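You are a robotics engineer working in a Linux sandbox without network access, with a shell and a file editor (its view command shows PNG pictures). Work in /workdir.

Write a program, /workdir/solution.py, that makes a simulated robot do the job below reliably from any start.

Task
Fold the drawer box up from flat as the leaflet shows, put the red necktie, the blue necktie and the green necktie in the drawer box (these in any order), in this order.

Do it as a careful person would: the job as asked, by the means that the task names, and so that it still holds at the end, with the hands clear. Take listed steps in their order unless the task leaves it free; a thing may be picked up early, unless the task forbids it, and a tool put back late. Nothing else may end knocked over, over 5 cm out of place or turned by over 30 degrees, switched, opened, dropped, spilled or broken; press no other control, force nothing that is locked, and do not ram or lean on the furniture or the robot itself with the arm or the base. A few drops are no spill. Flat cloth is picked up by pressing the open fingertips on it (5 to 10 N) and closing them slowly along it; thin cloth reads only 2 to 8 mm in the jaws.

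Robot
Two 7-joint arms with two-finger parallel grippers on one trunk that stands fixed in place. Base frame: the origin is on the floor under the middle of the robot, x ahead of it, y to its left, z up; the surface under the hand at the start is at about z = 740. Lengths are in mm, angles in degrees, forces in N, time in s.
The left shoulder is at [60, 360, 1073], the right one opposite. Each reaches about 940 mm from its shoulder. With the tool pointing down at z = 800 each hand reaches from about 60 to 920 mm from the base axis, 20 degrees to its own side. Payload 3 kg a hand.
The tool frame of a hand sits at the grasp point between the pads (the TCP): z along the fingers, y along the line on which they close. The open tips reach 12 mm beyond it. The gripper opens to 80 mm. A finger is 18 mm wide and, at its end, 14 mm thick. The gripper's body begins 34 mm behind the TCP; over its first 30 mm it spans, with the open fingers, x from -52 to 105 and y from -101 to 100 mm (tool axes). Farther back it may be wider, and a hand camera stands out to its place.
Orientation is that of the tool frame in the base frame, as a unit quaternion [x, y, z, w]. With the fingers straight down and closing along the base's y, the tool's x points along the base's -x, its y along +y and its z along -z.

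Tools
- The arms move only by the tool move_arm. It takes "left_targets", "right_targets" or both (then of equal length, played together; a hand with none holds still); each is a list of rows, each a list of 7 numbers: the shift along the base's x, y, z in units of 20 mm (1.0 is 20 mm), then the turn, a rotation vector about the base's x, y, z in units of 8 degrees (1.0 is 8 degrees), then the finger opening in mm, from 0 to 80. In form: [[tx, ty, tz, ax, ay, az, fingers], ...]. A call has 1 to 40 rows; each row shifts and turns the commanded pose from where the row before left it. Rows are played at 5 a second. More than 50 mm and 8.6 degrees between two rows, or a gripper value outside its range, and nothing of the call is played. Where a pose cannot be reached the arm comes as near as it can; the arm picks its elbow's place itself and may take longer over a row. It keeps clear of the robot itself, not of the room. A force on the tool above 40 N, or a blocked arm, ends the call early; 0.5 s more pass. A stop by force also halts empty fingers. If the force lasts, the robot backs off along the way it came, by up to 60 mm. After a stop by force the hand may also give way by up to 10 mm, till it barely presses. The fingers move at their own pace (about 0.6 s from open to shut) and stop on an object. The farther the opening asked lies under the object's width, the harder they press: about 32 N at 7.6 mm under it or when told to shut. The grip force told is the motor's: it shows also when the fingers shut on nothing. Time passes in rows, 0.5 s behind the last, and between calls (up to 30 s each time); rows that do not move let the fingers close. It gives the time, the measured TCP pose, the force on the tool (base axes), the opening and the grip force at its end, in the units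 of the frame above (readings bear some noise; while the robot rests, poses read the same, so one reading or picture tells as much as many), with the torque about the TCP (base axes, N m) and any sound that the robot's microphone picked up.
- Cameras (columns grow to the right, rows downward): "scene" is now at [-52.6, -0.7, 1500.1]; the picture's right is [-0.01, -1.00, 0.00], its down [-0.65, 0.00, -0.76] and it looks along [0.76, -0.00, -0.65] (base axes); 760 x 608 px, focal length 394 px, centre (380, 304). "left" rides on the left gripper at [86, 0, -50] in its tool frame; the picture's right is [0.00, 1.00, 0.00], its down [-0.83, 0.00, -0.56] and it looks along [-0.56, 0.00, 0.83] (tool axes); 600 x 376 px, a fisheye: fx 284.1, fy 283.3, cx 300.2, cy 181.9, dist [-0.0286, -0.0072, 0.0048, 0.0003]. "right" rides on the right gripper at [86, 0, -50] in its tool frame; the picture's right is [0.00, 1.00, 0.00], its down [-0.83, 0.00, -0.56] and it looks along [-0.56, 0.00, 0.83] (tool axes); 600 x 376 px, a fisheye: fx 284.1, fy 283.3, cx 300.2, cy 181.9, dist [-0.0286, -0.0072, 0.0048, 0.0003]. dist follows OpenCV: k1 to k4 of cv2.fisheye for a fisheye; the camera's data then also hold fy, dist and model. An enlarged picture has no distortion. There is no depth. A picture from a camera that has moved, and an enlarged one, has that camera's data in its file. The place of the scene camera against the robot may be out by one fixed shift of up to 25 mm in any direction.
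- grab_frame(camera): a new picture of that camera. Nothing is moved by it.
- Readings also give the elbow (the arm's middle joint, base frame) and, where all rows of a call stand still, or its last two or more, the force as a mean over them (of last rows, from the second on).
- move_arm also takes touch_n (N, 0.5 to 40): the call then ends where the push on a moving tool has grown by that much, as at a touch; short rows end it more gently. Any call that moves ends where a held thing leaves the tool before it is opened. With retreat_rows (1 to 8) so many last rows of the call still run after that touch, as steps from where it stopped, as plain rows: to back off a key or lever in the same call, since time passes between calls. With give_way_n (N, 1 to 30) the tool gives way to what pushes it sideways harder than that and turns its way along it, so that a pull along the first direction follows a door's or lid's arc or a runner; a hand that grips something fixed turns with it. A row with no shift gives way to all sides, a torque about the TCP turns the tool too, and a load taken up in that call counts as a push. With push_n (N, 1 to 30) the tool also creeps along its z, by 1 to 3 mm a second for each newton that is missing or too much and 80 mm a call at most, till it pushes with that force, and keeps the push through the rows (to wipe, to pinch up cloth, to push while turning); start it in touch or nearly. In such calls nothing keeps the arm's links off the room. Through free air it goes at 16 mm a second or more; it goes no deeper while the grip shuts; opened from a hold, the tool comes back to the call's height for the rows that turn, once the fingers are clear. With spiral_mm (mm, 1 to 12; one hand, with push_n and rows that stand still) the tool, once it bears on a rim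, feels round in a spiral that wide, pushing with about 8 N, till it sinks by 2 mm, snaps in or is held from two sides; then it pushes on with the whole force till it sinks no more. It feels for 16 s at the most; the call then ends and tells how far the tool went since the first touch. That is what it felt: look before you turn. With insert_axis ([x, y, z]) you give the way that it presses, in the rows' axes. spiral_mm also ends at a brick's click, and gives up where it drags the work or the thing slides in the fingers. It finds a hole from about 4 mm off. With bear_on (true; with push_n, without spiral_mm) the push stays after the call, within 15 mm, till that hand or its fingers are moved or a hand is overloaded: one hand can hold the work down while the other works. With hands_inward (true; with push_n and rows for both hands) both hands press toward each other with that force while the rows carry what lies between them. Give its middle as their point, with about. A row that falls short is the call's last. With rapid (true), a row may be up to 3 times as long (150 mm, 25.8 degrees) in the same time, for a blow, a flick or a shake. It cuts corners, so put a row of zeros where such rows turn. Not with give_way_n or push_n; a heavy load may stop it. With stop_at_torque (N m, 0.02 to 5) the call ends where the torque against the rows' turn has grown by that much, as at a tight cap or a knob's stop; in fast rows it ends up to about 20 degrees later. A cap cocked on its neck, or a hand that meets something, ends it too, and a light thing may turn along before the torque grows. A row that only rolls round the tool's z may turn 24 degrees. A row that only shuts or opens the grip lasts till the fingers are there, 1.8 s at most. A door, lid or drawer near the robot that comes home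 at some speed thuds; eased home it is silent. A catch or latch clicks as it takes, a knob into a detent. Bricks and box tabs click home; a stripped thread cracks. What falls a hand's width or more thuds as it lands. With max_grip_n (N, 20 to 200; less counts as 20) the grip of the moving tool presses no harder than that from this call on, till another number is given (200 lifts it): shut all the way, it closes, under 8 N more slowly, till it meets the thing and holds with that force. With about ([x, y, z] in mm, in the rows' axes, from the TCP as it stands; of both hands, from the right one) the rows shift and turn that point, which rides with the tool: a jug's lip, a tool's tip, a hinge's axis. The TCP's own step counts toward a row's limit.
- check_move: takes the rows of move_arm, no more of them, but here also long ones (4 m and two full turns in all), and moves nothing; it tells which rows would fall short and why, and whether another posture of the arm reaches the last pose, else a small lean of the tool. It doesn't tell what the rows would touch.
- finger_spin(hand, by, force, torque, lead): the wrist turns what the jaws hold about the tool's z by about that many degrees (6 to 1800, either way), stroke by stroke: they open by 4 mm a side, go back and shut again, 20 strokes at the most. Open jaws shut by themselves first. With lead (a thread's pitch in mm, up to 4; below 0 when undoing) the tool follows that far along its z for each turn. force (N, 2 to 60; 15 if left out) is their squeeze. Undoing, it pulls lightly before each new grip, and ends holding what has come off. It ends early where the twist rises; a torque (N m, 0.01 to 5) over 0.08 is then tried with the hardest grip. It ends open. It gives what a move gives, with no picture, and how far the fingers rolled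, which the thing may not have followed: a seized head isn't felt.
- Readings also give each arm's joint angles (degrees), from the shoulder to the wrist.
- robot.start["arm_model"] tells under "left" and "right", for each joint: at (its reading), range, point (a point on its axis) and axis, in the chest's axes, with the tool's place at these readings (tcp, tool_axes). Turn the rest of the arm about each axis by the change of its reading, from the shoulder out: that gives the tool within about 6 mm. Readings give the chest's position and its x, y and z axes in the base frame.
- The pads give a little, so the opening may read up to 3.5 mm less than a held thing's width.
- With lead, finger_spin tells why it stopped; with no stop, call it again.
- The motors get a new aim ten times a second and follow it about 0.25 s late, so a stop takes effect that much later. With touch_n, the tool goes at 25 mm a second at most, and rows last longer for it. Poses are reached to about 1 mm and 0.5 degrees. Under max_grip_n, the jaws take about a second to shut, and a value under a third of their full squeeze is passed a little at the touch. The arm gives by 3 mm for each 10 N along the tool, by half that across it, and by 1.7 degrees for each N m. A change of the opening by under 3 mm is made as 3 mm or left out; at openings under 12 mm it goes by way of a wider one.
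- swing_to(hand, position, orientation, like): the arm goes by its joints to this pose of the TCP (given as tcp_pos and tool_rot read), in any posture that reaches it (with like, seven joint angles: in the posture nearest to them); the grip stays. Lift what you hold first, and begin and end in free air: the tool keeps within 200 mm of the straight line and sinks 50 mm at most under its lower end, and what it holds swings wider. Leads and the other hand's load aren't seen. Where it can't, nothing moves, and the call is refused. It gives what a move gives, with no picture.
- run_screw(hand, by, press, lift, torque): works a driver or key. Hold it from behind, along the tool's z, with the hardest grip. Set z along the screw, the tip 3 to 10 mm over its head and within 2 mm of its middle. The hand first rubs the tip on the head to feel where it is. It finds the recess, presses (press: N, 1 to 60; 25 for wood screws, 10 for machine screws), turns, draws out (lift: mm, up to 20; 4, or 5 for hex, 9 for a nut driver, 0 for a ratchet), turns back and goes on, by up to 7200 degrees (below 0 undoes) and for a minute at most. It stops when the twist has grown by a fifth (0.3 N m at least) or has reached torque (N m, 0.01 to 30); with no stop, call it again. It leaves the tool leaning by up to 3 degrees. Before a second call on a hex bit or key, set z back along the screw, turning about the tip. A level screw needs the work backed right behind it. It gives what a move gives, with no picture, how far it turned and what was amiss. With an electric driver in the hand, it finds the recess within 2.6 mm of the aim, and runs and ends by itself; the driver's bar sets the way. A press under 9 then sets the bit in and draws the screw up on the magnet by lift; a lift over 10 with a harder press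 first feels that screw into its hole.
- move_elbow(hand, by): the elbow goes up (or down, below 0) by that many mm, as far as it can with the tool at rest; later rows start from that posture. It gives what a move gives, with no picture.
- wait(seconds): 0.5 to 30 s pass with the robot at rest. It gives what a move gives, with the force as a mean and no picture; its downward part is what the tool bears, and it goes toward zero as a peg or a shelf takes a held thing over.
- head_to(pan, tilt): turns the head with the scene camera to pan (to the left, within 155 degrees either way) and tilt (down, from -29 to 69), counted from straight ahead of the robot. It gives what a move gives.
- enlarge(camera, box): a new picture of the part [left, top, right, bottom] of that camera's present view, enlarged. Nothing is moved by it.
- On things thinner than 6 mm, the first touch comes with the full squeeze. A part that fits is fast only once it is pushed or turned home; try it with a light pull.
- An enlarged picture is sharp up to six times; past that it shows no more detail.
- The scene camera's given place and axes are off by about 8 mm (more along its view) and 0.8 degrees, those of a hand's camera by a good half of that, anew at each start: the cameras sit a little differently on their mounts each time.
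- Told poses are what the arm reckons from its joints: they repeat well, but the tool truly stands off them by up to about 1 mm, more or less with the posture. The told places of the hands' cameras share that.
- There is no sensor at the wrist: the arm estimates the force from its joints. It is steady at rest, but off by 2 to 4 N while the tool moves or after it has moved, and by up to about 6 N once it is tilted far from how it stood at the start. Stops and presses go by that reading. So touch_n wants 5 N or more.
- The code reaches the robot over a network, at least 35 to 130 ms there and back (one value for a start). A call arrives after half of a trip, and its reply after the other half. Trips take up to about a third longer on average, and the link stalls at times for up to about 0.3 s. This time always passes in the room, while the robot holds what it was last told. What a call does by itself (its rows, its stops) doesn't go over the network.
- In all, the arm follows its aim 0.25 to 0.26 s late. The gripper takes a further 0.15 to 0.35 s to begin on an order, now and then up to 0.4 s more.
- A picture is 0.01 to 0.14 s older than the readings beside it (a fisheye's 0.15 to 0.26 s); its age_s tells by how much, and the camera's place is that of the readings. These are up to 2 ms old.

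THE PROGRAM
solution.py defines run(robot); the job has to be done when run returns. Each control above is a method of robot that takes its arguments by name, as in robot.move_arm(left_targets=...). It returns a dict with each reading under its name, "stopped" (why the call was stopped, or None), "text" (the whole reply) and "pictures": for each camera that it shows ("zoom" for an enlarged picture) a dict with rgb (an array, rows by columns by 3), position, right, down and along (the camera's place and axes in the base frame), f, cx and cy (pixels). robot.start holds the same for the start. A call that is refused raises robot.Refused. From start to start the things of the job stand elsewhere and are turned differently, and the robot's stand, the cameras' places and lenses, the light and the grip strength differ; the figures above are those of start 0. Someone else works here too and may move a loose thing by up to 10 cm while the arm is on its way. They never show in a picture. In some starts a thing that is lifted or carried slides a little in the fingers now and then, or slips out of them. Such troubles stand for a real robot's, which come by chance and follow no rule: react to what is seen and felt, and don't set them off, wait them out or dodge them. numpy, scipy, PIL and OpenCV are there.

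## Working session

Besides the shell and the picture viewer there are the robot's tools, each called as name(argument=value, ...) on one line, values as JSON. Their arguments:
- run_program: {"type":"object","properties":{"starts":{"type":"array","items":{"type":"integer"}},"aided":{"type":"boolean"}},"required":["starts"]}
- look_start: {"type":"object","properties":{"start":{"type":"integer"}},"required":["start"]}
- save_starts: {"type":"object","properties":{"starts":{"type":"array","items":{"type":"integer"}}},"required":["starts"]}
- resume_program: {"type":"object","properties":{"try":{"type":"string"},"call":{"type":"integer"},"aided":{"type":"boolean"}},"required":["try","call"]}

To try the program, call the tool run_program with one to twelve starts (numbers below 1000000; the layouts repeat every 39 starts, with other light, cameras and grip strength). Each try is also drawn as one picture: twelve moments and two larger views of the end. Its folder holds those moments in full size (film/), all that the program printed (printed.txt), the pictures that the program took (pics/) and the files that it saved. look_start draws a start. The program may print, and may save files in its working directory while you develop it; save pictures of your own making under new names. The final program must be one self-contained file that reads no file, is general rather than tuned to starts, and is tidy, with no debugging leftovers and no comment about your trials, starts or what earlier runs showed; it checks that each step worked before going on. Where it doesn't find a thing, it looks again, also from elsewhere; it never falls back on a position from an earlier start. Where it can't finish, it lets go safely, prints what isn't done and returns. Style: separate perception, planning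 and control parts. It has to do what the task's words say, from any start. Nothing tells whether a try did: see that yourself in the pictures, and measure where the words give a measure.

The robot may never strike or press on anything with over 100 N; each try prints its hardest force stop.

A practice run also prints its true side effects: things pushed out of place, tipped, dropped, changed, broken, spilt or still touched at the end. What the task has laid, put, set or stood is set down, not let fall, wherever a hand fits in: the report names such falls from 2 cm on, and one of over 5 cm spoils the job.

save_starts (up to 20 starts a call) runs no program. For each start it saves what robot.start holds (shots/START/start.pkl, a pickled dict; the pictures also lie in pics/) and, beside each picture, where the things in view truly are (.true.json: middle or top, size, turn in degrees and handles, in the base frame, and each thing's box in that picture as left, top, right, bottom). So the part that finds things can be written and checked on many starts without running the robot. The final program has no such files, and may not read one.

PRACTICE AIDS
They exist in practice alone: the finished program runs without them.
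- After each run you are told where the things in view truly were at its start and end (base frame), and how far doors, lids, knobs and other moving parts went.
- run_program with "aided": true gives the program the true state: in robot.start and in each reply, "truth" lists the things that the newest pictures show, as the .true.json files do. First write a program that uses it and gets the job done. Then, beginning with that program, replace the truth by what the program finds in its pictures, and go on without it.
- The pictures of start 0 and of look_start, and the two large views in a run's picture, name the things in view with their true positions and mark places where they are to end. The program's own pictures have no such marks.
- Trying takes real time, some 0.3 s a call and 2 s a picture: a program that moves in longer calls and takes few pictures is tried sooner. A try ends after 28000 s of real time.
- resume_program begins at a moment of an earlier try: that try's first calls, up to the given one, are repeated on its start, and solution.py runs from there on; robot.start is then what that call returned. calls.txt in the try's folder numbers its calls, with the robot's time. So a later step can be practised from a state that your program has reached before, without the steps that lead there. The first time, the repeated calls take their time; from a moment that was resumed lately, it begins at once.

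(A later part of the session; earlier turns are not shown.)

run_program(starts=[36,8,26,16,9,32,13,22,5,24], aided=true)

```text
start 36: the program ran to its end; ended at 953 s after 444 calls; force stops 3, the hardest at 40 N; side effects: none; picture: runs/054_start36/film.png
truly, at the start (base frame, mm): drawer box middle [714.0, 327.0, 741.0], turned -81.0 degrees; necktie middle [691.0, 2.0, 776.0], turned -79.0 degrees; drawer box inside top [718.0, 327.0, 743.0], turned -81.0 degrees; necktie middle [708.0, -88.0, 776.0], turned -9.0 degrees; necktie middle [725.0, -179.0, 776.0], turned 61.0 degrees; necktie board middle [708.0, -88.0, 744.0], turned -169.0 degrees; drawer box front wall middle [612.0, 311.0, 741.0], turned to 0.0 degrees (shut 90.0, open 0.0); drawer box right front ear middle [637.0, 156.0, 741.0], turned to 0.0 degrees (shut 90.0, open 0.0); drawer box left front ear middle [590.0, 467.0, 741.0], turned to 0.0 degrees (shut 90.0, open 0.0); drawer box right outer wall middle [738.0, 168.0, 741.0], turned to 0.0 degrees (shut 90.0, open 0.0)
truly, at the end (base frame, mm): drawer box middle [592.0, 199.0, 741.0], turned 90.0 degrees; necktie middle [590.0, 249.0, 770.0], turned -111.0 degrees; drawer box inside top [588.0, 199.0, 743.0], turned 90.0 degrees; necktie middle [590.0, 189.0, 770.0], turned -9.0 degrees; necktie middle [725.0, -179.0, 776.0], turned 61.0 degrees; drawer box right back ear middle [553.0, 325.0, 772.0], turned to 89.6 degrees (shut 90.0, open 0.0); drawer box right wall top middle [592.0, 325.0, 805.0], turned to 90.2 degrees (shut 90.0, open 0.0)
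truly, parts that move: drawer box front wall turns from 90 (shut) to 0 (open) degrees: 0 at the start, 0 to 134.7 on the way, 89.7 at the end; drawer box right front ear turns from 90 (shut) to 0 (open) degrees: 0 at the start, -0.4 to 144.7 on the way, 89.6 at the end; drawer box left front ear turns from 90 (shut) to 0 (open) degrees: 0 at the start, -0.9 to 145.5 on the way, 89.6 at the end; drawer box right outer wall turns from 90 (shut) to 0 (open) degrees: 0 at the start, -0.2 to 90.4 on the way, 89.6 at the end; drawer box left inner wall turns from 90 (shut) to 0 (open) degrees: 0 at the start, 0 to 109 on the way, 89.2 at the end; drawer box left wall top turns from 90 (shut) to 0 (open) degrees: 0 at the start, -0.2 to 98.9 on the way, 90.1 at the end; drawer box right wall top turns from 90 (shut) to 0 (open) degrees: 0 at the start, -0.2 to 99.3 on the way, 90.2 at the end; drawer box right inner wall turns from 90 (shut) to 0 (open) degrees: 0 at the start, 0 to 113.7 on the way, 89.1 at the end
fold a long wall up: stopped in row 18 (left hand): the force on the tool passed its limit at 40 N (the readings are from after the stop); the commanded pose is now the measured one
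fold a long wall up: stopped in row 18 (left hand): the force on the tool passed its limit at 40 N (the readings are from after the stop); the commanded pose is now the measured one
fold a long wall up: stopped in row 18 (left hand): the force on the tool passed its limit at 40 N (the readings are from after the stop); the commanded pose is now the measured one
put the green necktie in the box: the right hand fell short
put the green necktie in the box: the right hand fell short
put the green necktie in the box: the right hand fell short
put the green necktie in the box: the right hand fell short
put the green necktie in the box: the right hand fell short
Stopped: not seen in the box: green. Not done: put the neckties in the box
END 438 950.6 592,199,741 y-180 t0 bw90? fw90? lbe90? lfe90? liw89? low90? lwt90? rbe90 rfe90? riw89? row90? rwt90 [[590.0, 249.0, 770.0], [590.0, 189.0, 770.0], [725.0, -179.0, 776.0]]

start 8: the program ran to its end; ended at 812 s after 385 calls; force stops 0; side effects: none; picture: runs/054_start8/film.png
truly, at the start (base frame, mm): drawer box middle [691.0, 213.0, 741.0], turned 102.0 degrees; necktie middle [751.0, -269.0, 776.0], turned -174.0 degrees; drawer box inside top [687.0, 213.0, 743.0], turned 102.0 degrees; necktie middle [659.0, -279.0, 776.0], turned -104.0 degrees; necktie middle [568.0, -289.0, 776.0], turned -34.0 degrees; drawer box back wall middle [591.0, 191.0, 741.0], turned to 0.0 degrees (shut 90.0, open 0.0); necktie board middle [659.0, -279.0, 744.0], turned 96.0 degrees; drawer box left back ear middle [625.0, 38.0, 741.0], turned to 0.0 degrees (shut 90.0, open 0.0); drawer box right back ear middle [558.0, 345.0, 741.0], turned to 0.0 degrees (shut 90.0, open 0.0); drawer box left outer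 wall middle [725.0, 57.0, 741.0], turned to 0.0 degrees (shut 90.0, open 0.0); drawer box right outer wall middle [657.0, 370.0, 741.0], turned to 0.0 degrees (shut 90.0, open 0.0); drawer box left wall top middle [733.0, 23.0, 741.0], turned to 0.0 degrees (shut 90.0, open 0.0); drawer box right wall top middle [650.0, 404.0, 741.0], turned to 0.0 degrees (shut 90.0, open 0.0); drawer box front wall middle [792.0, 235.0, 741.0], turned to 0.0 degrees (shut 90.0, open 0.0); drawer box left inner wall middle [740.0, -11.0, 741.0], turned to 0.0 degrees (shut 90.0, open 0.0); drawer box right inner wall middle [643.0, 437.0, 741.0], turned to 0.0 degrees (shut 90.0, open 0.0)
truly, at the end (base frame, mm): drawer box middle [592.0, 149.0, 741.0], turned -90.0 degrees; necktie middle [590.0, 199.0, 770.0], turned -158.0 degrees; drawer box inside top [596.0, 149.0, 743.0], turned -90.0 degrees; necktie middle [590.0, 138.0, 770.0], turned -103.0 degrees; necktie middle [568.0, -289.0, 776.0], turned -34.0 degrees; necktie board middle [659.0, -279.0, 744.0], turned 96.0 degrees; drawer box right wall top middle [593.0, 24.0, 805.0], turned to 90.0 degrees (shut 90.0, open 0.0); drawer box right outer wall middle [593.0, 21.0, 773.0], turned to 89.6 degrees (shut 90.0, open 0.0); drawer box right back ear middle [632.0, 24.0, 772.0], turned to 89.6 degrees (shut 90.0, open 0.0); drawer box right inner wall middle [593.0, 28.0, 773.0], turned to 89.4 degrees (shut 90.0, open 0.0); drawer box right front ear middle [554.0, 24.0, 772.0], turned to 89.6 degrees (shut 90.0, open 0.0)
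truly, parts that move: drawer box back wall turns from 90 (shut) to 0 (open) degrees: 0 at the start, 0 to 135.7 on the way, 89.8 at the end; drawer box left back ear turns from 90 (shut) to 0 (open) degrees: 0 at the start, -0.1 to 144.6 on the way, 89.6 at the end; drawer box right back ear turns from 90 (shut) to 0 (open) degrees: 0 at the start, -2.5 to 146.4 on the way, 89.6 at the end; drawer box left outer wall turns from 90 (shut) to 0 (open) degrees: 0 at the start, -1.3 to 90.4 on the way, 89.6 at the end; drawer box right outer wall turns from 90 (shut) to 0 (open) degrees: 0 at the start, 0 to 90.5 on the way, 89.6 at the end; drawer box left wall top turns from 90 (shut) to 0 (open) degrees: 0 at the start, -0.2 to 99.4 on the way, 90.1 at the end; drawer box right wall top turns from 90 (shut) to 0 (open) degrees: 0 at the start, -0.2 to 99.3 on the way, 90 at the end; drawer box front wall turns from 90 (shut) to 0 (open) degrees: 0 at the start, 0 to 135.2 on the way, 90.1 at the end
put the green necktie in the box: the right hand fell short
put the green necktie in the box: the right hand fell short
put the green necktie in the box: the right hand fell short
put the green necktie in the box: the right hand fell short
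put the green necktie in the box: the right hand fell short
Stopped: not seen in the box: green. Not done: put the neckties in the box
END 379 809.1 592,149,741 y0 t0 bw90? fw90? lbe90? lfe90? liw89? low90? lwt90? rbe90 rfe90 riw89 row90 rwt90 [[590.0, 199.0, 770.0], [590.0, 138.0, 770.0], [568.0, -289.0, 776.0]]

start 26: the program ran to its end; ended at 716 s after 324 calls; force stops 0; side effects: none; picture: runs/054_start26/film.png
truly, at the start (base frame, mm): drawer box middle [669.0, 128.0, 741.0], turned -124.0 degrees; necktie middle [546.0, -329.0, 776.0], turned 16.0 degrees; drawer box inside top [672.0, 126.0, 743.0], turned -124.0 degrees; necktie middle [635.0, -304.0, 776.0], turned 86.0 degrees; necktie middle [723.0, -279.0, 776.0], turned 156.0 degrees; drawer box front wall middle [583.0, 186.0, 741.0], turned to 0.0 degrees (shut 90.0, open 0.0); drawer box right front ear middle [496.0, 56.0, 741.0], turned to 0.0 degrees (shut 90.0, open 0.0); drawer box right outer wall middle [578.0, -4.0, 741.0], turned to 0.0 degrees (shut 90.0, open 0.0); drawer box right wall top middle [559.0, -33.0, 741.0], turned to 0.0 degrees (shut 90.0, open 0.0); necktie board middle [635.0, -304.0, 744.0], turned -74.0 degrees; drawer box right inner wall middle [539.0, -61.0, 741.0], turned to 0.0 degrees (shut 90.0, open 0.0); drawer box left front ear middle [673.0, 315.0, 741.0], turned to 0.0 degrees (shut 90.0, open 0.0); drawer box back wall middle [754.0, 70.0, 741.0], turned to 0.0 degrees (shut 90.0, open 0.0); drawer box right back ear middle [664.0, -59.0, 741.0], turned to 0.0 degrees (shut 90.0, open 0.0); drawer box left outer wall middle [759.0, 260.0, 741.0], turned to 0.0 degrees (shut 90.0, open 0.0); drawer box left wall top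 middle [779.0, 289.0, 741.0], turned to 0.0 degrees (shut 90.0, open 0.0)
truly, at the end (base frame, mm): drawer box middle [547.0, 200.0, 741.0], turned 90.0 degrees; necktie middle [546.0, 120.0, 770.0], turned 16.0 degrees; drawer box inside top [543.0, 200.0, 743.0], turned 90.0 degrees; necktie middle [546.0, 183.0, 770.0], turned 86.0 degrees; necktie middle [545.0, 249.0, 770.0], turned 140.0 degrees; necktie board middle [635.0, -304.0, 744.0], turned -74.0 degrees; drawer box right back ear middle [508.0, 325.0, 772.0], turned to 89.6 degrees (shut 90.0, open 0.0); drawer box right wall top middle [547.0, 325.0, 804.0], turned to 90.5 degrees (shut 90.0, open 0.0); drawer box right outer wall middle [547.0, 329.0, 773.0], turned to 89.6 degrees (shut 90.0, open 0.0); drawer box right inner wall middle [547.0, 321.0, 773.0], turned to 88.8 degrees (shut 90.0, open 0.0)
truly, parts that move: drawer box front wall turns from 90 (shut) to 0 (open) degrees: 0 at the start, 0 to 135.7 on the way, 89.8 at the end; drawer box right front ear turns from 90 (shut) to 0 (open) degrees: 0 at the start, -0.3 to 144.4 on the way, 89.6 at the end; drawer box right outer wall turns from 90 (shut) to 0 (open) degrees: 0 at the start, 0 to 90.4 on the way, 89.6 at the end; drawer box right wall top turns from 90 (shut) to 0 (open) degrees: 0 at the start, -0.2 to 99.4 on the way, 90.5 at the end; drawer box right inner wall turns from 90 (shut) to 0 (open) degrees: 0 at the start, 0 to 109.8 on the way, 88.8 at the end; drawer box left front ear turns from 90 (shut) to 0 (open) degrees: 0 at the start, -2.5 to 144.9 on the way, 89.6 at the end; drawer box back wall turns from 90 (shut) to 0 (open) degrees: 0 at the start, 0 to 135.9 on the way, 89.9 at the end; drawer box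 right back ear turns from 90 (shut) to 0 (open) degrees: 0 at the start, -2.8 to 145.1 on the way, 89.6 at the end
END 323 713.0 547,200,741 y-180 t0 bw90? fw90? lbe90? lfe90? liw89? low90? lwt90? rbe90 rfe90? riw89 row90 rwt90 [[546.0, 120.0, 770.0], [546.0, 183.0, 770.0], [545.0, 249.0, 770.0]]

start 16: the program ran to its end; ended at 788 s after 360 calls; force stops 0; side effects: none; picture: runs/054_start16/film.png
truly, at the start (base frame, mm): drawer box middle [559.0, 384.0, 741.0], turned -92.0 degrees; necktie middle [582.0, -170.0, 776.0], turned 119.0 degrees; drawer box inside top [563.0, 383.0, 743.0], turned -92.0 degrees; necktie middle [538.0, -90.0, 776.0], turned -171.0 degrees; necktie middle [493.0, -9.0, 776.0], turned -101.0 degrees; necktie board middle [538.0, -90.0, 744.0], turned 29.0 degrees; drawer box front wall middle [456.0, 387.0, 741.0], turned to 0.0 degrees (shut 90.0, open 0.0); drawer box right front ear middle [452.0, 230.0, 741.0], turned to 0.0 degrees (shut 90.0, open 0.0); drawer box right inner wall middle [551.0, 155.0, 741.0], turned to 0.0 degrees (shut 90.0, open 0.0); drawer box left front ear middle [463.0, 544.0, 741.0], turned to 0.0 degrees (shut 90.0, open 0.0); drawer box right outer wall middle [554.0, 224.0, 741.0], turned to 0.0 degrees (shut 90.0, open 0.0); drawer box right wall top middle [553.0, 189.0, 741.0], turned to 0.0 degrees (shut 90.0, open 0.0); drawer box left outer wall middle [565.0, 543.0, 741.0], turned to 0.0 degrees (shut 90.0, open 0.0); drawer box back wall middle [662.0, 380.0, 741.0], turned to 0.0 degrees (shut 90.0, open 0.0); drawer box left wall top middle [566.0, 578.0, 741.0], turned to 0.0 degrees (shut 90.0, open 0.0); drawer box right back ear middle [656.0,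 223.0, 741.0], turned to 0.0 degrees (shut 90.0, open 0.0)
truly, at the end (base frame, mm): drawer box middle [445.0, 261.0, 741.0], turned 90.0 degrees; necktie middle [444.0, 181.0, 770.0], turned 120.0 degrees; drawer box inside top [441.0, 261.0, 743.0], turned 90.0 degrees; necktie middle [444.0, 247.0, 770.0], turned -171.0 degrees; necktie middle [444.0, 309.0, 770.0], turned -100.0 degrees; drawer box right wall top middle [444.0, 386.0, 804.0], turned to 90.6 degrees (shut 90.0, open 0.0); drawer box right back ear middle [405.0, 385.0, 772.0], turned to 89.6 degrees (shut 90.0, open 0.0); drawer box right outer wall middle [444.0, 389.0, 773.0], turned to 89.6 degrees (shut 90.0, open 0.0); drawer box right inner wall middle [444.0, 382.0, 773.0], turned to 88.8 degrees (shut 90.0, open 0.0); drawer box right front ear middle [484.0, 386.0, 772.0], turned to 89.6 degrees (shut 90.0, open 0.0); drawer box back wall middle [373.0, 260.0, 773.0], turned to 90.0 degrees (shut 90.0, open 0.0)
truly, parts that move: drawer box front wall turns from 90 (shut) to 0 (open) degrees: 0 at the start, 0 to 135.5 on the way, 89.7 at the end; drawer box right front ear turns from 90 (shut) to 0 (open) degrees: 0 at the start, 0 to 144.2 on the way, 89.6 at the end; drawer box right inner wall turns from 90 (shut) to 0 (open) degrees: 0 at the start, 0 to 112.5 on the way, 88.8 at the end; drawer box left front ear turns from 90 (shut) to 0 (open) degrees: 0 at the start, -2.2 to 144.6 on the way, 89.6 at the end; drawer box right outer wall turns from 90 (shut) to 0 (open) degrees: 0 at the start, 0 to 90.4 on the way, 89.6 at the end; drawer box right wall top turns from 90 (shut) to 0 (open) degrees: 0 at the start, -0.2 to 99.3 on the way, 90.6 at the end; drawer box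 left outer wall turns from 90 (shut) to 0 (open) degrees: 0 at the start, -0.3 to 90.8 on the way, 89.6 at the end; drawer box back wall turns from 90 (shut) to 0 (open) degrees: 0 at the start, 0 to 135.2 on the way, 90 at the end
put the red necktie in the box: the right hand has not got the tie
END 359 784.1 445,261,741 y-180 t0 bw90 fw90? lbe90? lfe90? liw88? low90? lwt92? rbe90 rfe90 riw89 row90 rwt91 [[444.0, 181.0, 770.0], [444.0, 247.0, 770.0], [444.0, 309.0, 770.0]]

start 9: the program ran to its end; ended at 761 s after 360 calls; force stops 1, the hardest at 40 N; side effects: none; picture: runs/054_start9/film.png
truly, at the start (base frame, mm): drawer box middle [724.0, 208.0, 741.0], turned -97.0 degrees; necktie middle [747.0, -119.0, 776.0], turned -177.0 degrees; drawer box inside top [728.0, 208.0, 743.0], turned -97.0 degrees; necktie middle [655.0, -125.0, 776.0], turned -107.0 degrees; necktie middle [563.0, -130.0, 776.0], turned -37.0 degrees; drawer box left front ear middle [643.0, 377.0, 741.0], turned to 0.0 degrees (shut 90.0, open 0.0); drawer box front wall middle [622.0, 221.0, 741.0], turned to 0.0 degrees (shut 90.0, open 0.0); necktie board middle [655.0, -124.0, 744.0], turned 93.0 degrees; drawer box left outer wall middle [744.0, 367.0, 741.0], turned to 0.0 degrees (shut 90.0, open 0.0); drawer box left wall top middle [748.0, 402.0, 741.0], turned to 0.0 degrees (shut 90.0, open 0.0); drawer box left inner wall middle [753.0, 436.0, 741.0], turned to 0.0 degrees (shut 90.0, open 0.0); drawer box right front ear middle [604.0, 65.0, 741.0], turned to 0.0 degrees (shut 90.0, open 0.0); drawer box right inner wall middle [696.0, -19.0, 741.0], turned to 0.0 degrees (shut 90.0, open 0.0); drawer box left back ear middle [845.0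, 352.0, 741.0], turned to 0.0 degrees (shut 90.0, open 0.0); drawer box back wall middle [827.0, 195.0, 741.0], turned to 0.0 degrees (shut 90.0, open 0.0); drawer box right outer wall middle [704.0, 49.0, 741.0], turned to 0.0 degrees (shut 90.0, open 0.0)
truly, at the end (base frame, mm): drawer box middle [594.0, 149.0, 741.0], turned 90.0 degrees; necktie middle [593.0, 200.0, 770.0], turned -162.0 degrees; drawer box inside top [590.0, 149.0, 743.0], turned 90.0 degrees; necktie middle [592.0, 136.0, 770.0], turned -92.0 degrees; necktie middle [592.0, 72.0, 770.0], turned -37.0 degrees
truly, parts that move: drawer box left front ear turns from 90 (shut) to 0 (open) degrees: 0 at the start, -2.1 to 145.9 on the way, 89.6 at the end; drawer box front wall turns from 90 (shut) to 0 (open) degrees: 0 at the start, 0 to 135.4 on the way, 89.9 at the end; drawer box left outer wall turns from 90 (shut) to 0 (open) degrees: 0 at the start, -1.5 to 90.5 on the way, 89.6 at the end; drawer box left wall top turns from 90 (shut) to 0 (open) degrees: 0 at the start, -0.2 to 99.2 on the way, 90.4 at the end; drawer box left inner wall turns from 90 (shut) to 0 (open) degrees: 0 at the start, 0 to 110.1 on the way, 89 at the end; drawer box right front ear turns from 90 (shut) to 0 (open) degrees: 0 at the start, -0.2 to 145.4 on the way, 89.6 at the end; drawer box right inner wall turns from 90 (shut) to 0 (open) degrees: 0 at the start, 0 to 109.5 on the way, 88.9 at the end; drawer box left back ear turns from 90 (shut) to 0 (open) degrees: 0 at the start, -0.2 to 145.5 on the way, 89.6 at the end
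fold a long wall up: stopped in row 18 (left hand): the force on the tool passed its limit at 40 N (the readings are from after the stop); the commanded pose is now the measured one
END 359 758.4 594,149,741 y-180 t0 bw90? fw90? lbe90? lfe90? liw89? low90? lwt90? rbe90? rfe90? riw89? row90? rwt90? [[593.0, 200.0, 770.0], [592.0, 136.0, 770.0], [592.0, 72.0, 770.0]]

start 32: the program ran to its end; ended at 847 s after 396 calls; force stops 1, the hardest at 40 N; side effects: none; picture: runs/054_start32/film.png
truly, at the start (base frame, mm): drawer box middle [594.0, 266.0, 741.0], turned -121.0 degrees; necktie middle [584.0, -96.0, 776.0], turned -121.0 degrees; drawer box inside top [597.0, 264.0, 743.0], turned -121.0 degrees; necktie middle [536.0, -174.0, 776.0], turned -51.0 degrees; necktie middle [488.0, -253.0, 776.0], turned 19.0 degrees; drawer box front wall middle [505.0, 319.0, 741.0], turned to 0.0 degrees (shut 90.0, open 0.0); drawer box right front ear middle [426.0, 183.0, 741.0], turned to 0.0 degrees (shut 90.0, open 0.0); drawer box right outer wall middle [512.0, 129.0, 741.0], turned to 0.0 degrees (shut 90.0, open 0.0); necktie board middle [536.0, -174.0, 744.0], turned 149.0 degrees; drawer box right wall top middle [494.0, 99.0, 741.0], turned to 0.0 degrees (shut 90.0, open 0.0); drawer box left front ear middle [587.0, 453.0, 741.0], turned to 0.0 degrees (shut 90.0, open 0.0); drawer box right inner wall middle [476.0, 69.0, 741.0], turned to 0.0 degrees (shut 90.0, open 0.0); drawer box back wall middle [682.0, 213.0, 741.0], turned to 0.0 degrees (shut 90.0, open 0.0); drawer box left outer wall middle [676.0, 404.0, 741.0], turned to 0.0 degrees (shut 90.0, open 0.0); small yellow t-shirt middle [856.0, -273.0, 751.0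], its own corners (two of the hem, then the upper outer ends) [[828.0, -165.0, 754.0], [904.0, -165.0, 748.0], [923.0, -243.0, 749.0], [791.0, -245.0, 751.0]], the middle of its top edge [851.0, -163.0, 750.0], 27% lying open; drawer box right back ear middle [601.0, 79.0, 741.0], turned to 0.0 degrees (shut 90.0, open 0.0)
truly, at the end (base frame, mm): drawer box middle [494.0, 232.0, 741.0], turned 90.0 degrees; necktie middle [493.0, 279.0, 770.0], turned -121.0 degrees; drawer box inside top [490.0, 232.0, 743.0], turned 90.0 degrees; necktie middle [493.0, 218.0, 770.0], turned -51.0 degrees; necktie middle [493.0, 152.0, 770.0], turned 18.0 degrees; drawer box right wall top middle [494.0, 357.0, 804.0], turned to 91.3 degrees (shut 90.0, open 0.0); drawer box right back ear middle [455.0, 357.0, 772.0], turned to 89.6 degrees (shut 90.0, open 0.0); drawer box right outer wall middle [494.0, 361.0, 773.0], turned to 89.6 degrees (shut 90.0, open 0.0); drawer box right inner wall middle [494.0, 353.0, 773.0], turned to 88.1 degrees (shut 90.0, open 0.0); necktie board middle [536.0, -174.0, 744.0], turned 149.0 degrees; drawer box right front ear middle [533.0, 357.0, 772.0], turned to 89.6 degrees (shut 90.0, open 0.0)
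truly, parts that move: drawer box front wall turns from 90 (shut) to 0 (open) degrees: 0 at the start, 0 to 135.6 on the way, 89.8 at the end; drawer box right front ear turns from 90 (shut) to 0 (open) degrees: 0 at the start, -0.1 to 144.4 on the way, 89.6 at the end; drawer box right outer wall turns from 90 (shut) to 0 (open) degrees: 0 at the start, -0.4 to 90.4 on the way, 89.6 at the end; drawer box right wall top turns from 90 (shut) to 0 (open) degrees: 0 at the start, -0.2 to 99.5 on the way, 91.3 at the end; drawer box left front ear turns from 90 (shut) to 0 (open) degrees: 0 at the start, -2.4 to 144.4 on the way, 89.6 at the end; drawer box right inner wall turns from 90 (shut) to 0 (open) degrees: 0 at the start, 0 to 108.6 on the way, 88.1 at the end; drawer box back wall turns from 90 (shut) to 0 (open) degrees: 0 at the start, 0 to 137.1 on the way, 90.1 at the end; drawer box left outer wall turns from 90 (shut) to 0 (open) degrees: 0 at the start, -0.2 to 90.6 on the way, 89.6 at the end
fold a long wall up: stopped in row 17 (left hand): the force on the tool passed its limit at 40 N (the readings are from after the stop); the commanded pose is now the measured one
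END 395 843.4 494,232,741 y-180 t0 bw90? fw90? lbe90? lfe90? liw89? low90? lwt90? rbe90 rfe90 riw88 row90 rwt91 [[493.0, 279.0, 770.0], [493.0, 218.0, 770.0], [493.0, 152.0, 770.0]]

start 13: the program ran to its end; ended at 855 s after 405 calls; force stops 2, the hardest at 40 N; side effects: none; picture: runs/054_start13/film.png
truly, at the start (base frame, mm): drawer box middle [604.0, 362.0, 741.0], turned -74.0 degrees; necktie middle [480.0, -98.0, 776.0], turned 10.0 degrees; drawer box inside top [607.0, 363.0, 743.0], turned -74.0 degrees; necktie middle [570.0, -81.0, 776.0], turned 80.0 degrees; necktie middle [661.0, -65.0, 776.0], turned 150.0 degrees; drawer box front wall middle [504.0, 333.0, 741.0], turned to 0.0 degrees (shut 90.0, open 0.0); necktie board middle [570.0, -81.0, 744.0], turned -80.0 degrees; drawer box back wall middle [703.0, 390.0, 741.0], turned to 0.0 degrees (shut 90.0, open 0.0); small yellow t-shirt middle [856.0, -173.0, 751.0], its own corners (two of the hem, then the upper outer ends) [[828.0, -65.0, 754.0], [904.0, -65.0, 748.0], [923.0, -143.0, 749.0], [791.0, -145.0, 751.0]], the middle of its top edge [851.0, -63.0, 750.0], 27% lying open; drawer box left outer wall middle [559.0, 515.0, 741.0], turned to 0.0 degrees (shut 90.0, open 0.0); drawer box right outer wall middle [648.0, 208.0, 741.0], turned to 0.0 degrees (shut 90.0, open 0.0); drawer box left front ear middle [462.0, 485.0, 741.0], turned to 0.0 degrees (shut 90.0, open 0.0); drawer box right front ear middle [550.0, 182.0, 741.0], turned to 0.0 degrees (shut 90.0, open 0.0); drawer box left wall top middle [549.0, 549.0, 741.0], turned to 0.0 degrees (shut 90.0, open 0.0); drawer box right wall top middle [658.0, 175.0, 741.0], turned to 0.0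 degrees (shut 90.0, open 0.0); drawer box left back ear middle [658.0, 541.0, 741.0], turned to 0.0 degrees (shut 90.0, open 0.0)
truly, at the end (base frame, mm): drawer box middle [494.0, 230.0, 741.0], turned 90.0 degrees; necktie middle [493.0, 153.0, 770.0], turned 10.0 degrees; drawer box inside top [490.0, 230.0, 743.0], turned 90.0 degrees; necktie middle [493.0, 218.0, 770.0], turned 95.0 degrees; necktie middle [495.0, 279.0, 770.0], turned 166.0 degrees; drawer box right wall top middle [494.0, 355.0, 805.0], turned to 90.4 degrees (shut 90.0, open 0.0); drawer box right back ear middle [455.0, 355.0, 772.0], turned to 89.6 degrees (shut 90.0, open 0.0); drawer box right outer wall middle [494.0, 358.0, 773.0], turned to 89.6 degrees (shut 90.0, open 0.0); drawer box right inner wall middle [494.0, 351.0, 773.0], turned to 89.0 degrees (shut 90.0, open 0.0); drawer box right front ear middle [533.0, 355.0, 772.0], turned to 89.6 degrees (shut 90.0, open 0.0)
truly, parts that move: drawer box front wall turns from 90 (shut) to 0 (open) degrees: 0 at the start, 0 to 135.2 on the way, 90 at the end; drawer box back wall turns from 90 (shut) to 0 (open) degrees: 0 at the start, 0 to 135.3 on the way, 90 at the end; drawer box left outer wall turns from 90 (shut) to 0 (open) degrees: 0 at the start, -0.3 to 90.8 on the way, 89.6 at the end; drawer box right outer wall turns from 90 (shut) to 0 (open) degrees: 0 at the start, 0 to 90.4 on the way, 89.6 at the end; drawer box left front ear turns from 90 (shut) to 0 (open) degrees: 0 at the start, -1.7 to 145.3 on the way, 89.6 at the end; drawer box right front ear turns from 90 (shut) to 0 (open) degrees: 0 at the start, -0.3 to 145.1 on the way, 89.6 at the end; drawer box left wall top turns from 90 (shut) to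 0 (open) degrees: 0 at the start, -0.2 to 99.4 on the way, 90.7 at the end; drawer box right wall top turns from 90 (shut) to 0 (open) degrees: 0 at the start, -0.2 to 99.3 on the way, 90.4 at the end
fold a long wall up: stopped in row 18 (left hand): the force on the tool passed its limit at 40 N (the readings are from after the stop); the commanded pose is now the measured one
fold a long wall up: stopped in row 18 (left hand): the force on the tool passed its limit at 40 N (the readings are from after the stop); the commanded pose is now the measured one
END 404 852.1 494,230,741 y-180 t0 bw90? fw90? lbe90? lfe90? liw89? low90? lwt91? rbe90 rfe90 riw89 row90 rwt90 [[493.0, 153.0, 770.0], [493.0, 218.0, 770.0], [495.0, 279.0, 770.0]]

start 22: the program ran to its end; ended at 800 s after 368 calls; force stops 2, the hardest at 40 N; side effects: none; picture: runs/054_start22/film.png
truly, at the start (base frame, mm): drawer box middle [550.0, 138.0, 741.0], turned -104.0 degrees; necktie middle [465.0, -256.0, 776.0], turned 12.0 degrees; drawer box inside top [554.0, 137.0, 743.0], turned -104.0 degrees; necktie middle [555.0, -236.0, 776.0], turned 82.0 degrees; necktie middle [645.0, -216.0, 776.0], turned 152.0 degrees; drawer box front wall middle [450.0, 163.0, 741.0], turned to 0.0 degrees (shut 90.0, open 0.0); drawer box left front ear middle [489.0, 315.0, 741.0], turned to 0.0 degrees (shut 90.0, open 0.0); drawer box left outer wall middle [588.0, 293.0, 741.0], turned to 0.0 degrees (shut 90.0, open 0.0); drawer box back wall middle [650.0, 113.0, 741.0], turned to 0.0 degrees (shut 90.0, open 0.0); drawer box right front ear middle [414.0, 10.0, 741.0], turned to 0.0 degrees (shut 90.0, open 0.0); drawer box right outer wall middle [512.0,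 -17.0, 741.0], turned to 0.0 degrees (shut 90.0, open 0.0); drawer box left wall top middle [596.0, 327.0, 741.0], turned to 0.0 degrees (shut 90.0, open 0.0); necktie board middle [555.0, -236.0, 744.0], turned -78.0 degrees; drawer box right wall top middle [503.0, -51.0, 741.0], turned to 0.0 degrees (shut 90.0, open 0.0); drawer box left back ear middle [686.0, 266.0, 741.0], turned to 0.0 degrees (shut 90.0, open 0.0); drawer box left inner wall middle [605.0, 361.0, 741.0], turned to 0.0 degrees (shut 90.0, open 0.0)
truly, at the end (base frame, mm): drawer box middle [498.0, 203.0, 741.0], turned 89.0 degrees; necktie middle [495.0, 124.0, 770.0], turned 12.0 degrees; drawer box inside top [494.0, 203.0, 743.0], turned 89.0 degrees; necktie middle [497.0, 188.0, 770.0], turned 82.0 degrees; necktie middle [498.0, 250.0, 770.0], turned 152.0 degrees; necktie board middle [555.0, -236.0, 744.0], turned -78.0 degrees; drawer box right wall top middle [499.0, 328.0, 805.0], turned to 90.2 degrees (shut 90.0, open 0.0); drawer box right back ear middle [460.0, 329.0, 772.0], turned to 89.6 degrees (shut 90.0, open 0.0); drawer box right outer wall middle [499.0, 332.0, 773.0], turned to 89.6 degrees (shut 90.0, open 0.0); drawer box right inner wall middle [499.0, 325.0, 773.0], turned to 89.1 degrees (shut 90.0, open 0.0); drawer box right front ear middle [538.0, 328.0, 772.0], turned to 89.6 degrees (shut 90.0, open 0.0)
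truly, parts that move: drawer box front wall turns from 90 (shut) to 0 (open) degrees: 0 at the start, 0 to 135.7 on the way, 89.3 at the end; drawer box left front ear turns from 90 (shut) to 0 (open) degrees: 0 at the start, -2.6 to 145.9 on the way, 89.6 at the end; drawer box left outer wall turns from 90 (shut) to 0 (open) degrees: 0 at the start, -1 to 90.5 on the way, 89.6 at the end; drawer box back wall turns from 90 (shut) to 0 (open) degrees: 0 at the start, 0 to 136 on the way, 90.1 at the end; drawer box right front ear turns from 90 (shut) to 0 (open) degrees: 0 at the start, -0.1 to 144.9 on the way, 89.6 at the end; drawer box right outer wall turns from 90 (shut) to 0 (open) degrees: 0 at the start, -1 to 90.4 on the way, 89.6 at the end; drawer box left wall top turns from 90 (shut) to 0 (open) degrees: 0 at the start, -0.2 to 99.4 on the way, 90.5 at the end; drawer box right wall top turns from 90 (shut) to 0 (open) degrees: 0 at the start, -0.2 to 99.3 on the way, 90.2 at the end
fold a long wall up: stopped in row 18 (left hand): the force on the tool passed its limit at 40 N (the readings are from after the stop); the commanded pose is now the measured one
seat the tabs: stopped in row 4 (right hand): the force on the tool passed its limit at 40 N (the readings are from after the stop); the commanded pose is now the measured one
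END 367 797.2 498,203,741 y179 t0 bw90? fw89? lbe90? lfe90? liw89? low90? lwt90? rbe90 rfe90 riw89 row90 rwt90 [[495.0, 124.0, 770.0], [497.0, 188.0, 770.0], [498.0, 250.0, 770.0]]

start 5: the program ran to its end; ended at 803 s after 378 calls; force stops 1, the hardest at 40 N; side effects: none; picture: runs/054_start5/film.png
truly, at the start (base frame, mm): drawer box middle [698.0, 373.0, 741.0], turned -91.0 degrees; necktie middle [635.0, -34.0, 776.0], turned -57.0 degrees; drawer box inside top [702.0, 373.0, 743.0], turned -91.0 degrees; necktie middle [685.0, -111.0, 776.0], turned 13.0 degrees; necktie middle [735.0, -188.0, 776.0], turned 83.0 degrees; drawer box front wall middle [595.0, 375.0, 741.0], turned to 0.0 degrees (shut 90.0, open 0.0); drawer box right front ear middle [593.0, 218.0, 741.0], turned to 0.0 degrees (shut 90.0, open 0.0); drawer box right outer wall middle [695.0, 213.0, 741.0], turned to 0.0 degrees (shut 90.0, open 0.0); drawer box left front ear middle [600.0, 533.0, 741.0], turned to 0.0 degrees (shut 90.0, open 0.0); drawer box right wall top middle [694.0, 178.0, 741.0], turned to 0.0 degrees (shut 90.0, open 0.0); drawer box right inner wall middle [693.0, 144.0, 741.0], turned to 0.0 degrees (shut 90.0, open 0.0); drawer box left outer wall middle [702.0, 533.0, 741.0], turned to 0.0 degrees (shut 90.0, open 0.0); drawer box back wall middle [802.0, 371.0, 741.0], turned to 0.0 degrees (shut 90.0, open 0.0); drawer box right back ear middle [797.0, 214.0, 741.0], turned to 0.0 degrees (shut 90.0, open 0.0)
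truly, at the end (base frame, mm): drawer box middle [596.0, 200.0, 741.0], turned 90.0 degrees; necktie middle [595.0, 255.0, 770.0], turned -73.0 degrees; drawer box inside top [592.0, 200.0, 743.0], turned 90.0 degrees; necktie middle [594.0, 189.0, 770.0], turned 13.0 degrees; necktie middle [595.0, 123.0, 770.0], turned 83.0 degrees; drawer box right back ear middle [557.0, 325.0, 772.0], turned to 89.6 degrees (shut 90.0, open 0.0)
truly, parts that move: drawer box front wall turns from 90 (shut) to 0 (open) degrees: 0 at the start, 0 to 135 on the way, 89.9 at the end; drawer box right front ear turns from 90 (shut) to 0 (open) degrees: 0 at the start, -0.2 to 145.2 on the way, 89.6 at the end; drawer box right outer wall turns from 90 (shut) to 0 (open) degrees: 0 at the start, -0.1 to 90.4 on the way, 89.6 at the end; drawer box left front ear turns from 90 (shut) to 0 (open) degrees: 0 at the start, -1.4 to 145 on the way, 89.6 at the end; drawer box right wall top turns from 90 (shut) to 0 (open) degrees: 0 at the start, -0.2 to 99.4 on the way, 90.4 at the end; drawer box right inner wall turns from 90 (shut) to 0 (open) degrees: 0 at the start, 0 to 112.1 on the way, 88.9 at the end; drawer box left outer wall turns from 90 (shut) to 0 (open) degrees: 0 at the start, -0.1 to 90.6 on the way, 89.6 at the end; drawer box back wall turns from 90 (shut) to 0 (open) degrees: 0 at the start, 0 to 135.3 on the way, 90.1 at the end
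fold a long wall up: stopped in row 18 (left hand): the force on the tool passed its limit at 40 N (the readings are from after the stop); the commanded pose is now the measured one
END 377 800.0 596,200,741 y-180 t0 bw90? fw90? lbe90? lfe90? liw89? low90? lwt90? rbe90 rfe90? riw89? row90? rwt90? [[595.0, 255.0, 770.0], [594.0, 189.0, 770.0], [595.0, 123.0, 770.0]]

start 24: the program ran to its end; ended at 800 s after 374 calls; force stops 1, the hardest at 40 N; side effects: none; picture: runs/054_start24/film.png
truly, at the start (base frame, mm): drawer box middle [708.0, 341.0, 741.0], turned -94.0 degrees; necktie middle [748.0, -182.0, 776.0], turned 110.0 degrees; drawer box inside top [712.0, 340.0, 743.0], turned -94.0 degrees; necktie middle [716.0, -96.0, 776.0], turned 180.0 degrees; necktie middle [685.0, -9.0, 776.0], turned -110.0 degrees; drawer box front wall middle [605.0, 348.0, 741.0], turned to 0.0 degrees (shut 90.0, open 0.0); drawer box right front ear middle [595.0, 191.0, 741.0], turned to 0.0 degrees (shut 90.0, open 0.0); drawer box left front ear middle [617.0, 505.0, 741.0], turned to 0.0 degrees (shut 90.0, open 0.0); drawer box right outer wall middle [697.0, 181.0, 741.0], turned to 0.0 degrees (shut 90.0, open 0.0); drawer box left outer wall middle [719.0, 500.0, 741.0], turned to 0.0 degrees (shut 90.0, open 0.0); drawer box right wall top middle [694.0, 146.0, 741.0], turned to 0.0 degrees (shut 90.0, open 0.0); drawer box left wall top middle [721.0, 535.0, 741.0], turned to 0.0 degrees (shut 90.0, open 0.0); drawer box right inner wall middle [692.0, 112.0, 741.0], turned to 0.0 degrees (shut 90.0, open 0.0); drawer box left inner wall middle [724.0, 569.0, 741.0], turned to 0.0 degrees (shut 90.0, open 0.0); drawer box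 back wall middle [811.0, 333.0, 741.0], turned to 0.0 degrees (shut 90.0, open 0.0)
truly, at the end (base frame, mm): drawer box middle [593.0, 201.0, 741.0], turned 90.0 degrees; necktie middle [591.0, 120.0, 770.0], turned 110.0 degrees; drawer box inside top [589.0, 201.0, 743.0], turned 90.0 degrees; necktie middle [592.0, 185.0, 770.0], turned -180.0 degrees; necktie middle [591.0, 248.0, 770.0], turned -155.0 degrees; drawer box right back ear middle [553.0, 325.0, 772.0], turned to 89.6 degrees (shut 90.0, open 0.0); drawer box right wall top middle [592.0, 326.0, 804.0], turned to 90.8 degrees (shut 90.0, open 0.0)
truly, parts that move: drawer box front wall turns from 90 (shut) to 0 (open) degrees: 0 at the start, 0 to 134.9 on the way, 89.9 at the end; drawer box right front ear turns from 90 (shut) to 0 (open) degrees: 0 at the start, 0 to 144.9 on the way, 89.6 at the end; drawer box left front ear turns from 90 (shut) to 0 (open) degrees: 0 at the start, -1.2 to 145.5 on the way, 89.6 at the end; drawer box right outer wall turns from 90 (shut) to 0 (open) degrees: 0 at the start, 0 to 90.4 on the way, 89.6 at the end; drawer box left outer wall turns from 90 (shut) to 0 (open) degrees: 0 at the start, -0.1 to 90.5 on the way, 89.6 at the end; drawer box right wall top turns from 90 (shut) to 0 (open) degrees: 0 at the start, -0.2 to 99.3 on the way, 90.8 at the end; drawer box left wall top turns from 90 (shut) to 0 (open) degrees: 0 at the start, -0.2 to 99.4 on the way, 90.6 at the end; drawer box right inner wall turns from 90 (shut) to 0 (open) degrees: 0 at the start, 0 to 106.7 on the way, 88.5 at the end
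fold a long wall up: stopped in row 19 (left hand): the force on the tool passed its limit at 40 N (the readings are from after the stop); the commanded pose is now the measured one
END 373 797.0 593,201,741 y-180 t0 bw90? fw90? lbe90? lfe90? liw89? low90? lwt91? rbe90 rfe90? riw88? row90? rwt91 [[591.0, 120.0, 770.0], [592.0, 185.0, 770.0], [591.0, 248.0, 770.0]]
```

```bash
cd /workdir; grep -B3 -A3 "stopped in row 1[789] (left" runs/054_start{36,5}/log.txt | cut -d: -f2- | cut -c1-200 | sed 's/runs.054_start//' | head -40; grep -A14 "TIE green scene" runs/054_start8/log.txt | sed -n '30,62p' | cut -c1-330
```

```text
871<fold_near_wall:1028 l [605.1 323.7 756.5] F[-10.6   0.2  29.4] g80.0 q3=0 oF2 | 603,325,741 y0 t0   
1029 r [443.  158.5 775.1] F[-0.8 -0.9  2.1] g80.0 q3=2 oF29 | 603,325,741 y0 t0   
1030 r [462.4 174.  725.8] F[-0.4 -1.1  0. ] g80.0 q3=2 oF30 | 603,325,741 y0 t0   
#48 [86] fold_near_wall:1032 r [481.1 174.  783.9] F[-2.6 -1.9  0.1] g79.9 q3=3 oF5 | 607,325,744 y1 t2 bw2 fw39 stopped in row 18 (left hand): the force on the tool passed its limit at 40 N (the read
918<let_go:942 | 607,325,744 y1 t2 bw2 fw38  
861<let_go:920<let_go:942 l [607.8 323.3 758.6] F[ 0.4 -0.6  5.8] g80.0 q3=0 oF3 | 607,325,744 y1 t2 bw2 fw38  
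858<let_go:921<let_go:942 l [615.8 324.1 799.8] F[-2.3  1.   1. ] g80.0 q3=0 oF2 | 614,327,751 y2 t5 bw2 fw22  
--
871<fold_near_wall:1028 l [605.1 327.5 756.2] F[-8.3  4.3 30.4] g79.9 q3=1 oF3 | 602,329,741 y-180 t0 fw80  
1029 r [442.8 162.2 775.1] F[-0.9 -1.1  0.6] g80.0 q3=3 oF29 | 602,329,741 y-180 t0 fw80  
1030 r [462.4 176.7 725.4] F[-1.3 -0.3  1.8] g80.0 q3=2 oF30 | 602,329,741 y-180 t0 fw80  
#107 [212] fold_near_wall:1032 r [480.9 177.8 784.6] F[-4.8 -2.3  0.1] g79.9 q3=3 oF9 | 605,328,742 y-179 t0 bw46 fw79 stopped in row 18 (left hand): the force on the tool passed its limit at 40 N (th
918<let_go:942 | 606,328,745 y-178 t2 bw38 fw79  
861<let_go:920<let_go:942 l [608.4 326.8 759.3] F[-0.4  0.2  7.9] g79.9 q3=1 oF3 | 606,328,745 y-178 t2 bw38 fw79  
858<let_go:921<let_go:942 l [616.1 327.4 800.4] F[-1.   0.9  0.1] g79.9 q3=0 oF2 | 612,331,750 y-177 t6 bw22 fw79  
--
871<fold_near_wall:1028 l [604.4 327.6 756.3] F[-5.8  2.6 28.9] g80.0 q3=0 oF2 | 603,329,741 y-180 t0 bw21 fw80  
1029 r [443.4 161.5 775.1] F[-0.3 -0.7  1.6] g80.0 q3=3 oF30 | 603,329,741 y-180 t0 bw21 fw80  
1030 r [463.3 176.7 725.2] F[-1.3 -1.6  0.7] g80.0 q3=2 oF31 | 603,329,741 y-180 t0 bw21 fw80  
#138 [270] fold_near_wall:1032 r [481.1 176.3 782.4] F[-3.3 -2.3  0. ] g79.9 q3=3 oF8 | 606,329,744 y-179 t2 bw38 fw79 stopped in row 18 (left hand): the force on the tool passed its limit at 40 N (th
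918<let_go:942 | 606,329,744 y-179 t2 bw38 fw79  
861<let_go:920<let_go:942 l [607.  327.8 759. ] F[0.5 0.9 7.8] g80.0 q3=0 oF3 | 606,329,744 y-179 t2 bw38 fw79  
858<let_go:921<let_go:942 l [615.1 327.7 800.5] F[-1.4 -0.1  1.6] g80.0 q3=0 oF2 | 612,332,749 y-178 t6 bw23 fw79  
--
871<fold_near_wall:1028 l [608.5 369.8 755.8] F[-2.6  0.8 26.9] g80.0 q3=0 oF3 | 607,372,741 y0 t0   
1029 r [446.3 204.9 775.6] F[ 0.9 -2.6 -0.9] g80.0 q3=2 oF27 | 607,372,741 y0 t0   
1030 r [466.2 219.6 725.6] F[ 0.1 -0.7 -2.3] g80.0 q3=2 oF28 | 607,372,741 y0 t0   
#48 [78] fold_near_wall:1032 r [483.9 220.4 782.6] F[-1.3 -2.5 -3.4] g80.0 q3=3 oF7 | 611,372,744 y1 t2 bw2 fw37 stopped in row 18 (left hand): the force on the tool passed its limit at 40 N (the read
918<let_go:942 | 611,372,744 y1 t2 bw2 fw37  
861<let_go:920<let_go:942 l [610.3 369.9 759. ] F[ 3.7 -0.5  6.6] g80.0 q3=0 oF5 | 611,372,744 y1 t2 bw2 fw37  
858<let_go:921<let_go:942 l [619.  370.6 799.6] F[2.5 0.5 1.1] g80.0 q3=0 oF3 | 618,374,751 y2 t5 bw2 fw22  
#314 [699] feel_down:877<set_tie_down:1268 r [589.8 198.2 781.9] F[-2.6 -3.2  1.2] g51.0 q3=7 oF1 | 592,149,741 y0 t0 bw90 fw90 lbe90 lfe90 liw89 low90 lwt90 rbe90? rfe90 riw89 row90 rwt90 stopped in row 32 (right hand): the force on the tool changed by as much as was asked; the 
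--
TIE green scene [928.  -18.  778.7] err [269.  261.    2.7]
#321 [711] swing:893<view_from:951 r [ 605.8 -249.4 1039.7] F[-2.1 -3.   0.3] g63.0 q3=6 oF2 | 592,149,741 y0 t0 bw90? fw90? lbe90? lfe90? liw89? low90? lwt90? rbe90 rfe90 riw89 row90 rwt90  
#322 [712] jaws:861<view_from:952 r [ 605.7 -249.4 1039.9] F[-2.1 -3.   0.3] g79.8 q3=6 oF2 | 592,149,741 y0 t0 bw90? fw90? lbe90? lfe90? liw89? low90? lwt90? rbe90 rfe90 riw89 row90 rwt90  
#323 [712] grab:451<view_from:953 | 592,149,741 y0 t0 bw90? fw90? lbe90? lfe90? liw89? low90? lwt90? rbe90 rfe90 riw89 row90 rwt90  
TIE blue hand [ 658.  -278.   778.7] err [-1.   1.   2.7]
#324 [715] swing:893<view_from:951 r [ 658.2 -277.4  874.5] F[-0.7 -2.6  0.9] g79.8 q3=1 oF2 | 592,149,741 y0 t0 bw90 fw90? lbe90? lfe90? liw89? low90? lwt90? rbe90 rfe90 riw89 row90 rwt90  
#325 [717] jaws:861<view_from:952 r [ 658.2 -277.3  874.9] F[-0.4 -2.4  0.9] g79.8 q3=1 oF2 | 592,149,741 y0 t0 bw90 fw90? lbe90? lfe90? liw89? low90? lwt90? rbe90 rfe90 riw89 row90 rwt90  
#326 [717] grab:451<view_from:953 | 592,149,741 y0 t0 bw90 fw90? lbe90? lfe90? liw89? low90? lwt90? rbe90 rfe90 riw89 row90 rwt90  
TIE blue hand [ 656.  -282.   778.7] err [-3.  -3.   2.7]
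#327 [717] reaches:818<pick_tie:1256 every row is in reach | 592,149,741 y0 t0 bw90 fw90? lbe90? lfe90? liw89? low90? lwt90? rbe90 rfe90 riw89 row90 rwt90  
#328 [718] pick_tie:1258 r [ 655.9 -282.   831. ] F[ 0.9 -2.1  2.8] g79.8 q3=1 oF2 | 592,149,741 y0 t0 bw90 fw90? lbe90? lfe90? liw89? low90? lwt90? rbe90 rfe90 riw89 row90 rwt90  
#329 [720] pick_tie:1259 r [ 655.9 -281.9  788. ] F[ 0.3 -2.   1.5] g79.8 q3=1 oF2 | 592,149,741 y0 t0 bw90 fw90? lbe90? lfe90? liw89? low90? lwt90? rbe90 rfe90 riw89 row90 rwt90  
#330 [723] jaws:861<grip:864<pick_tie:1261 r [ 656.1 -281.9  788. ] F[ 0.1 -2.3  1.7] g50.7 q3=1 oF2 | 592,149,741 y0 t0 bw90 fw90? lbe90? lfe90? liw89? low90? lwt90? rbe90 rfe90 riw89 row90 rwt90  
#331 [727] set_tie_down:1267 r [590.6 134.5 868.1] F[ 0.3 -2.3  0.2] g50.7 q3=7 oF1 | 592,149,741 y0 t0 bw90 fw90 lbe90? lfe90 liw89 low90 lwt90 rbe90 rfe90 riw89 row90 rwt90  
#332 [734] feel_down:877<set_tie_down:1268 r [589.6 135.2 781.8] F[-1.  -2.2  2.1] g50.7 q3=7 oF1 | 592,149,741 y0 t0 bw90 fw90 lbe90? lfe90 liw89 low90 lwt90 rbe90 rfe90 riw89 row90 rwt90 stopped in row 31 (right hand): the force on the tool changed by as much as was asked; the 
--
TIE green scene [928.  -18.  778.7] err [ 338.  -156.     8.7]
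#339 [745] swing:893<view_from:951 r [ 605.3 -249.7 1040.3] F[ 0.3 -1.9  0.3] g62.7 q3=6 oF0 | 592,149,741 y0 t0 bw90? fw90? lbe90? lfe90? liw89? low90? lwt90? rbe90 rfe90 riw89 row90 rwt90  
#340 [746] jaws:861<view_from:952 r [ 606.3 -249.6 1040.4] F[ 0.  -1.5  0.2] g79.8 q3=6 oF0 | 592,149,741 y0 t0 bw90? fw90? lbe90? lfe90? liw89? low90? lwt90? rbe90 rfe90 riw89 row90 rwt90  
#341 [746] grab:451<view_from:953 | 592,149,741 y0 t0 bw90? fw90? lbe90? lfe90? liw89? low90? lwt90? rbe90 rfe90 riw89 row90 rwt90  
TIE blue hand [586.  138.  778.7] err [-4.   0.   8.7]
REFUSED swing_to it found no way there; nothing moved {'hand': 'right', 'position': [928.0, -18.0, 875.0], 'orientation': [-0.1280967381247936, 0.9842454413507773, 0.015728301743747144, 0.12085014433694073], 'like': [21.745207010228885, 77.84408671807209, 0.0, 26.765243241250474, -1.9542588698503405, 55.40198494368932, 7.6419100
#342 [750] swing:897<view_from:951 r [852.7 -71.3 912.4] F[ 0.2 -1.4  1.8] g79.8 q3=2 oF1 | 592,149,741 y0 t0 bw90 fw90 lbe90 lfe90? liw89? low90? lwt90? rbe90 rfe90 riw89 row90 rwt90  row 9 (row 9: the arm is stretched; short by 22.0 mm and 1.0 degrees)
#343 [751] let_go:918<let_go:942 | 592,149,741 y0 t0 bw90 fw90 lbe90 lfe90? liw89? low90? lwt90? rbe90 rfe90 riw89 row90 rwt90  
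#344 [752] let_go:918<let_go:942 | 592,149,741 y0 t0 bw90 fw90 lbe90 lfe90? liw89? low90? lwt90? rbe90 rfe90 riw89 row90 rwt90  
#345 [756] swing:893<rest:914<rest:936 r [ 399.6 -450.1  999.9] F[-0.9 -3.2  1.4] g79.8 q3=-0 oF2 | 592,149,741 y0 t0 bw90? fw90? lbe90? lfe90? liw89? low90? lwt90? rbe90? rfe90? riw89? row90? rwt90?  
#346 [756] enlarge:464<zoom:461<locate:495<locate:1374<look:948 | 592,149,741 y0 t0 bw90? fw90? lbe90? lfe90? liw89? low90? lwt90? rbe90? rfe90? riw89? row90? rwt90?  
LOOK19 #346 [756] 590.7,150.5 y-0.2 w-89 w+89 e--90 e-+90 e+-90 e++90 o-90 o+90 r-90 r+90 i-90 i+90 sup0.95 err -1.3,1.5,-0.2 | 592,149,741 y0 t0 bw90? fw90? lbe90? lfe90? liw89? low90? lwt90? rbe90? rfe90? riw89? row90? rwt90?
#347 [756] enlarge:464<zoom:461<find_ties:1223 | 592,149,741 y0 t0 bw90? fw90? lbe90? lfe90? liw89? low90? lwt90? rbe90? rfe90? riw89? row90? rwt90?  
TIE red scene [582.  198.  778.7] err [-8.  -1.   8.7]
TIE blue scene None err None
```

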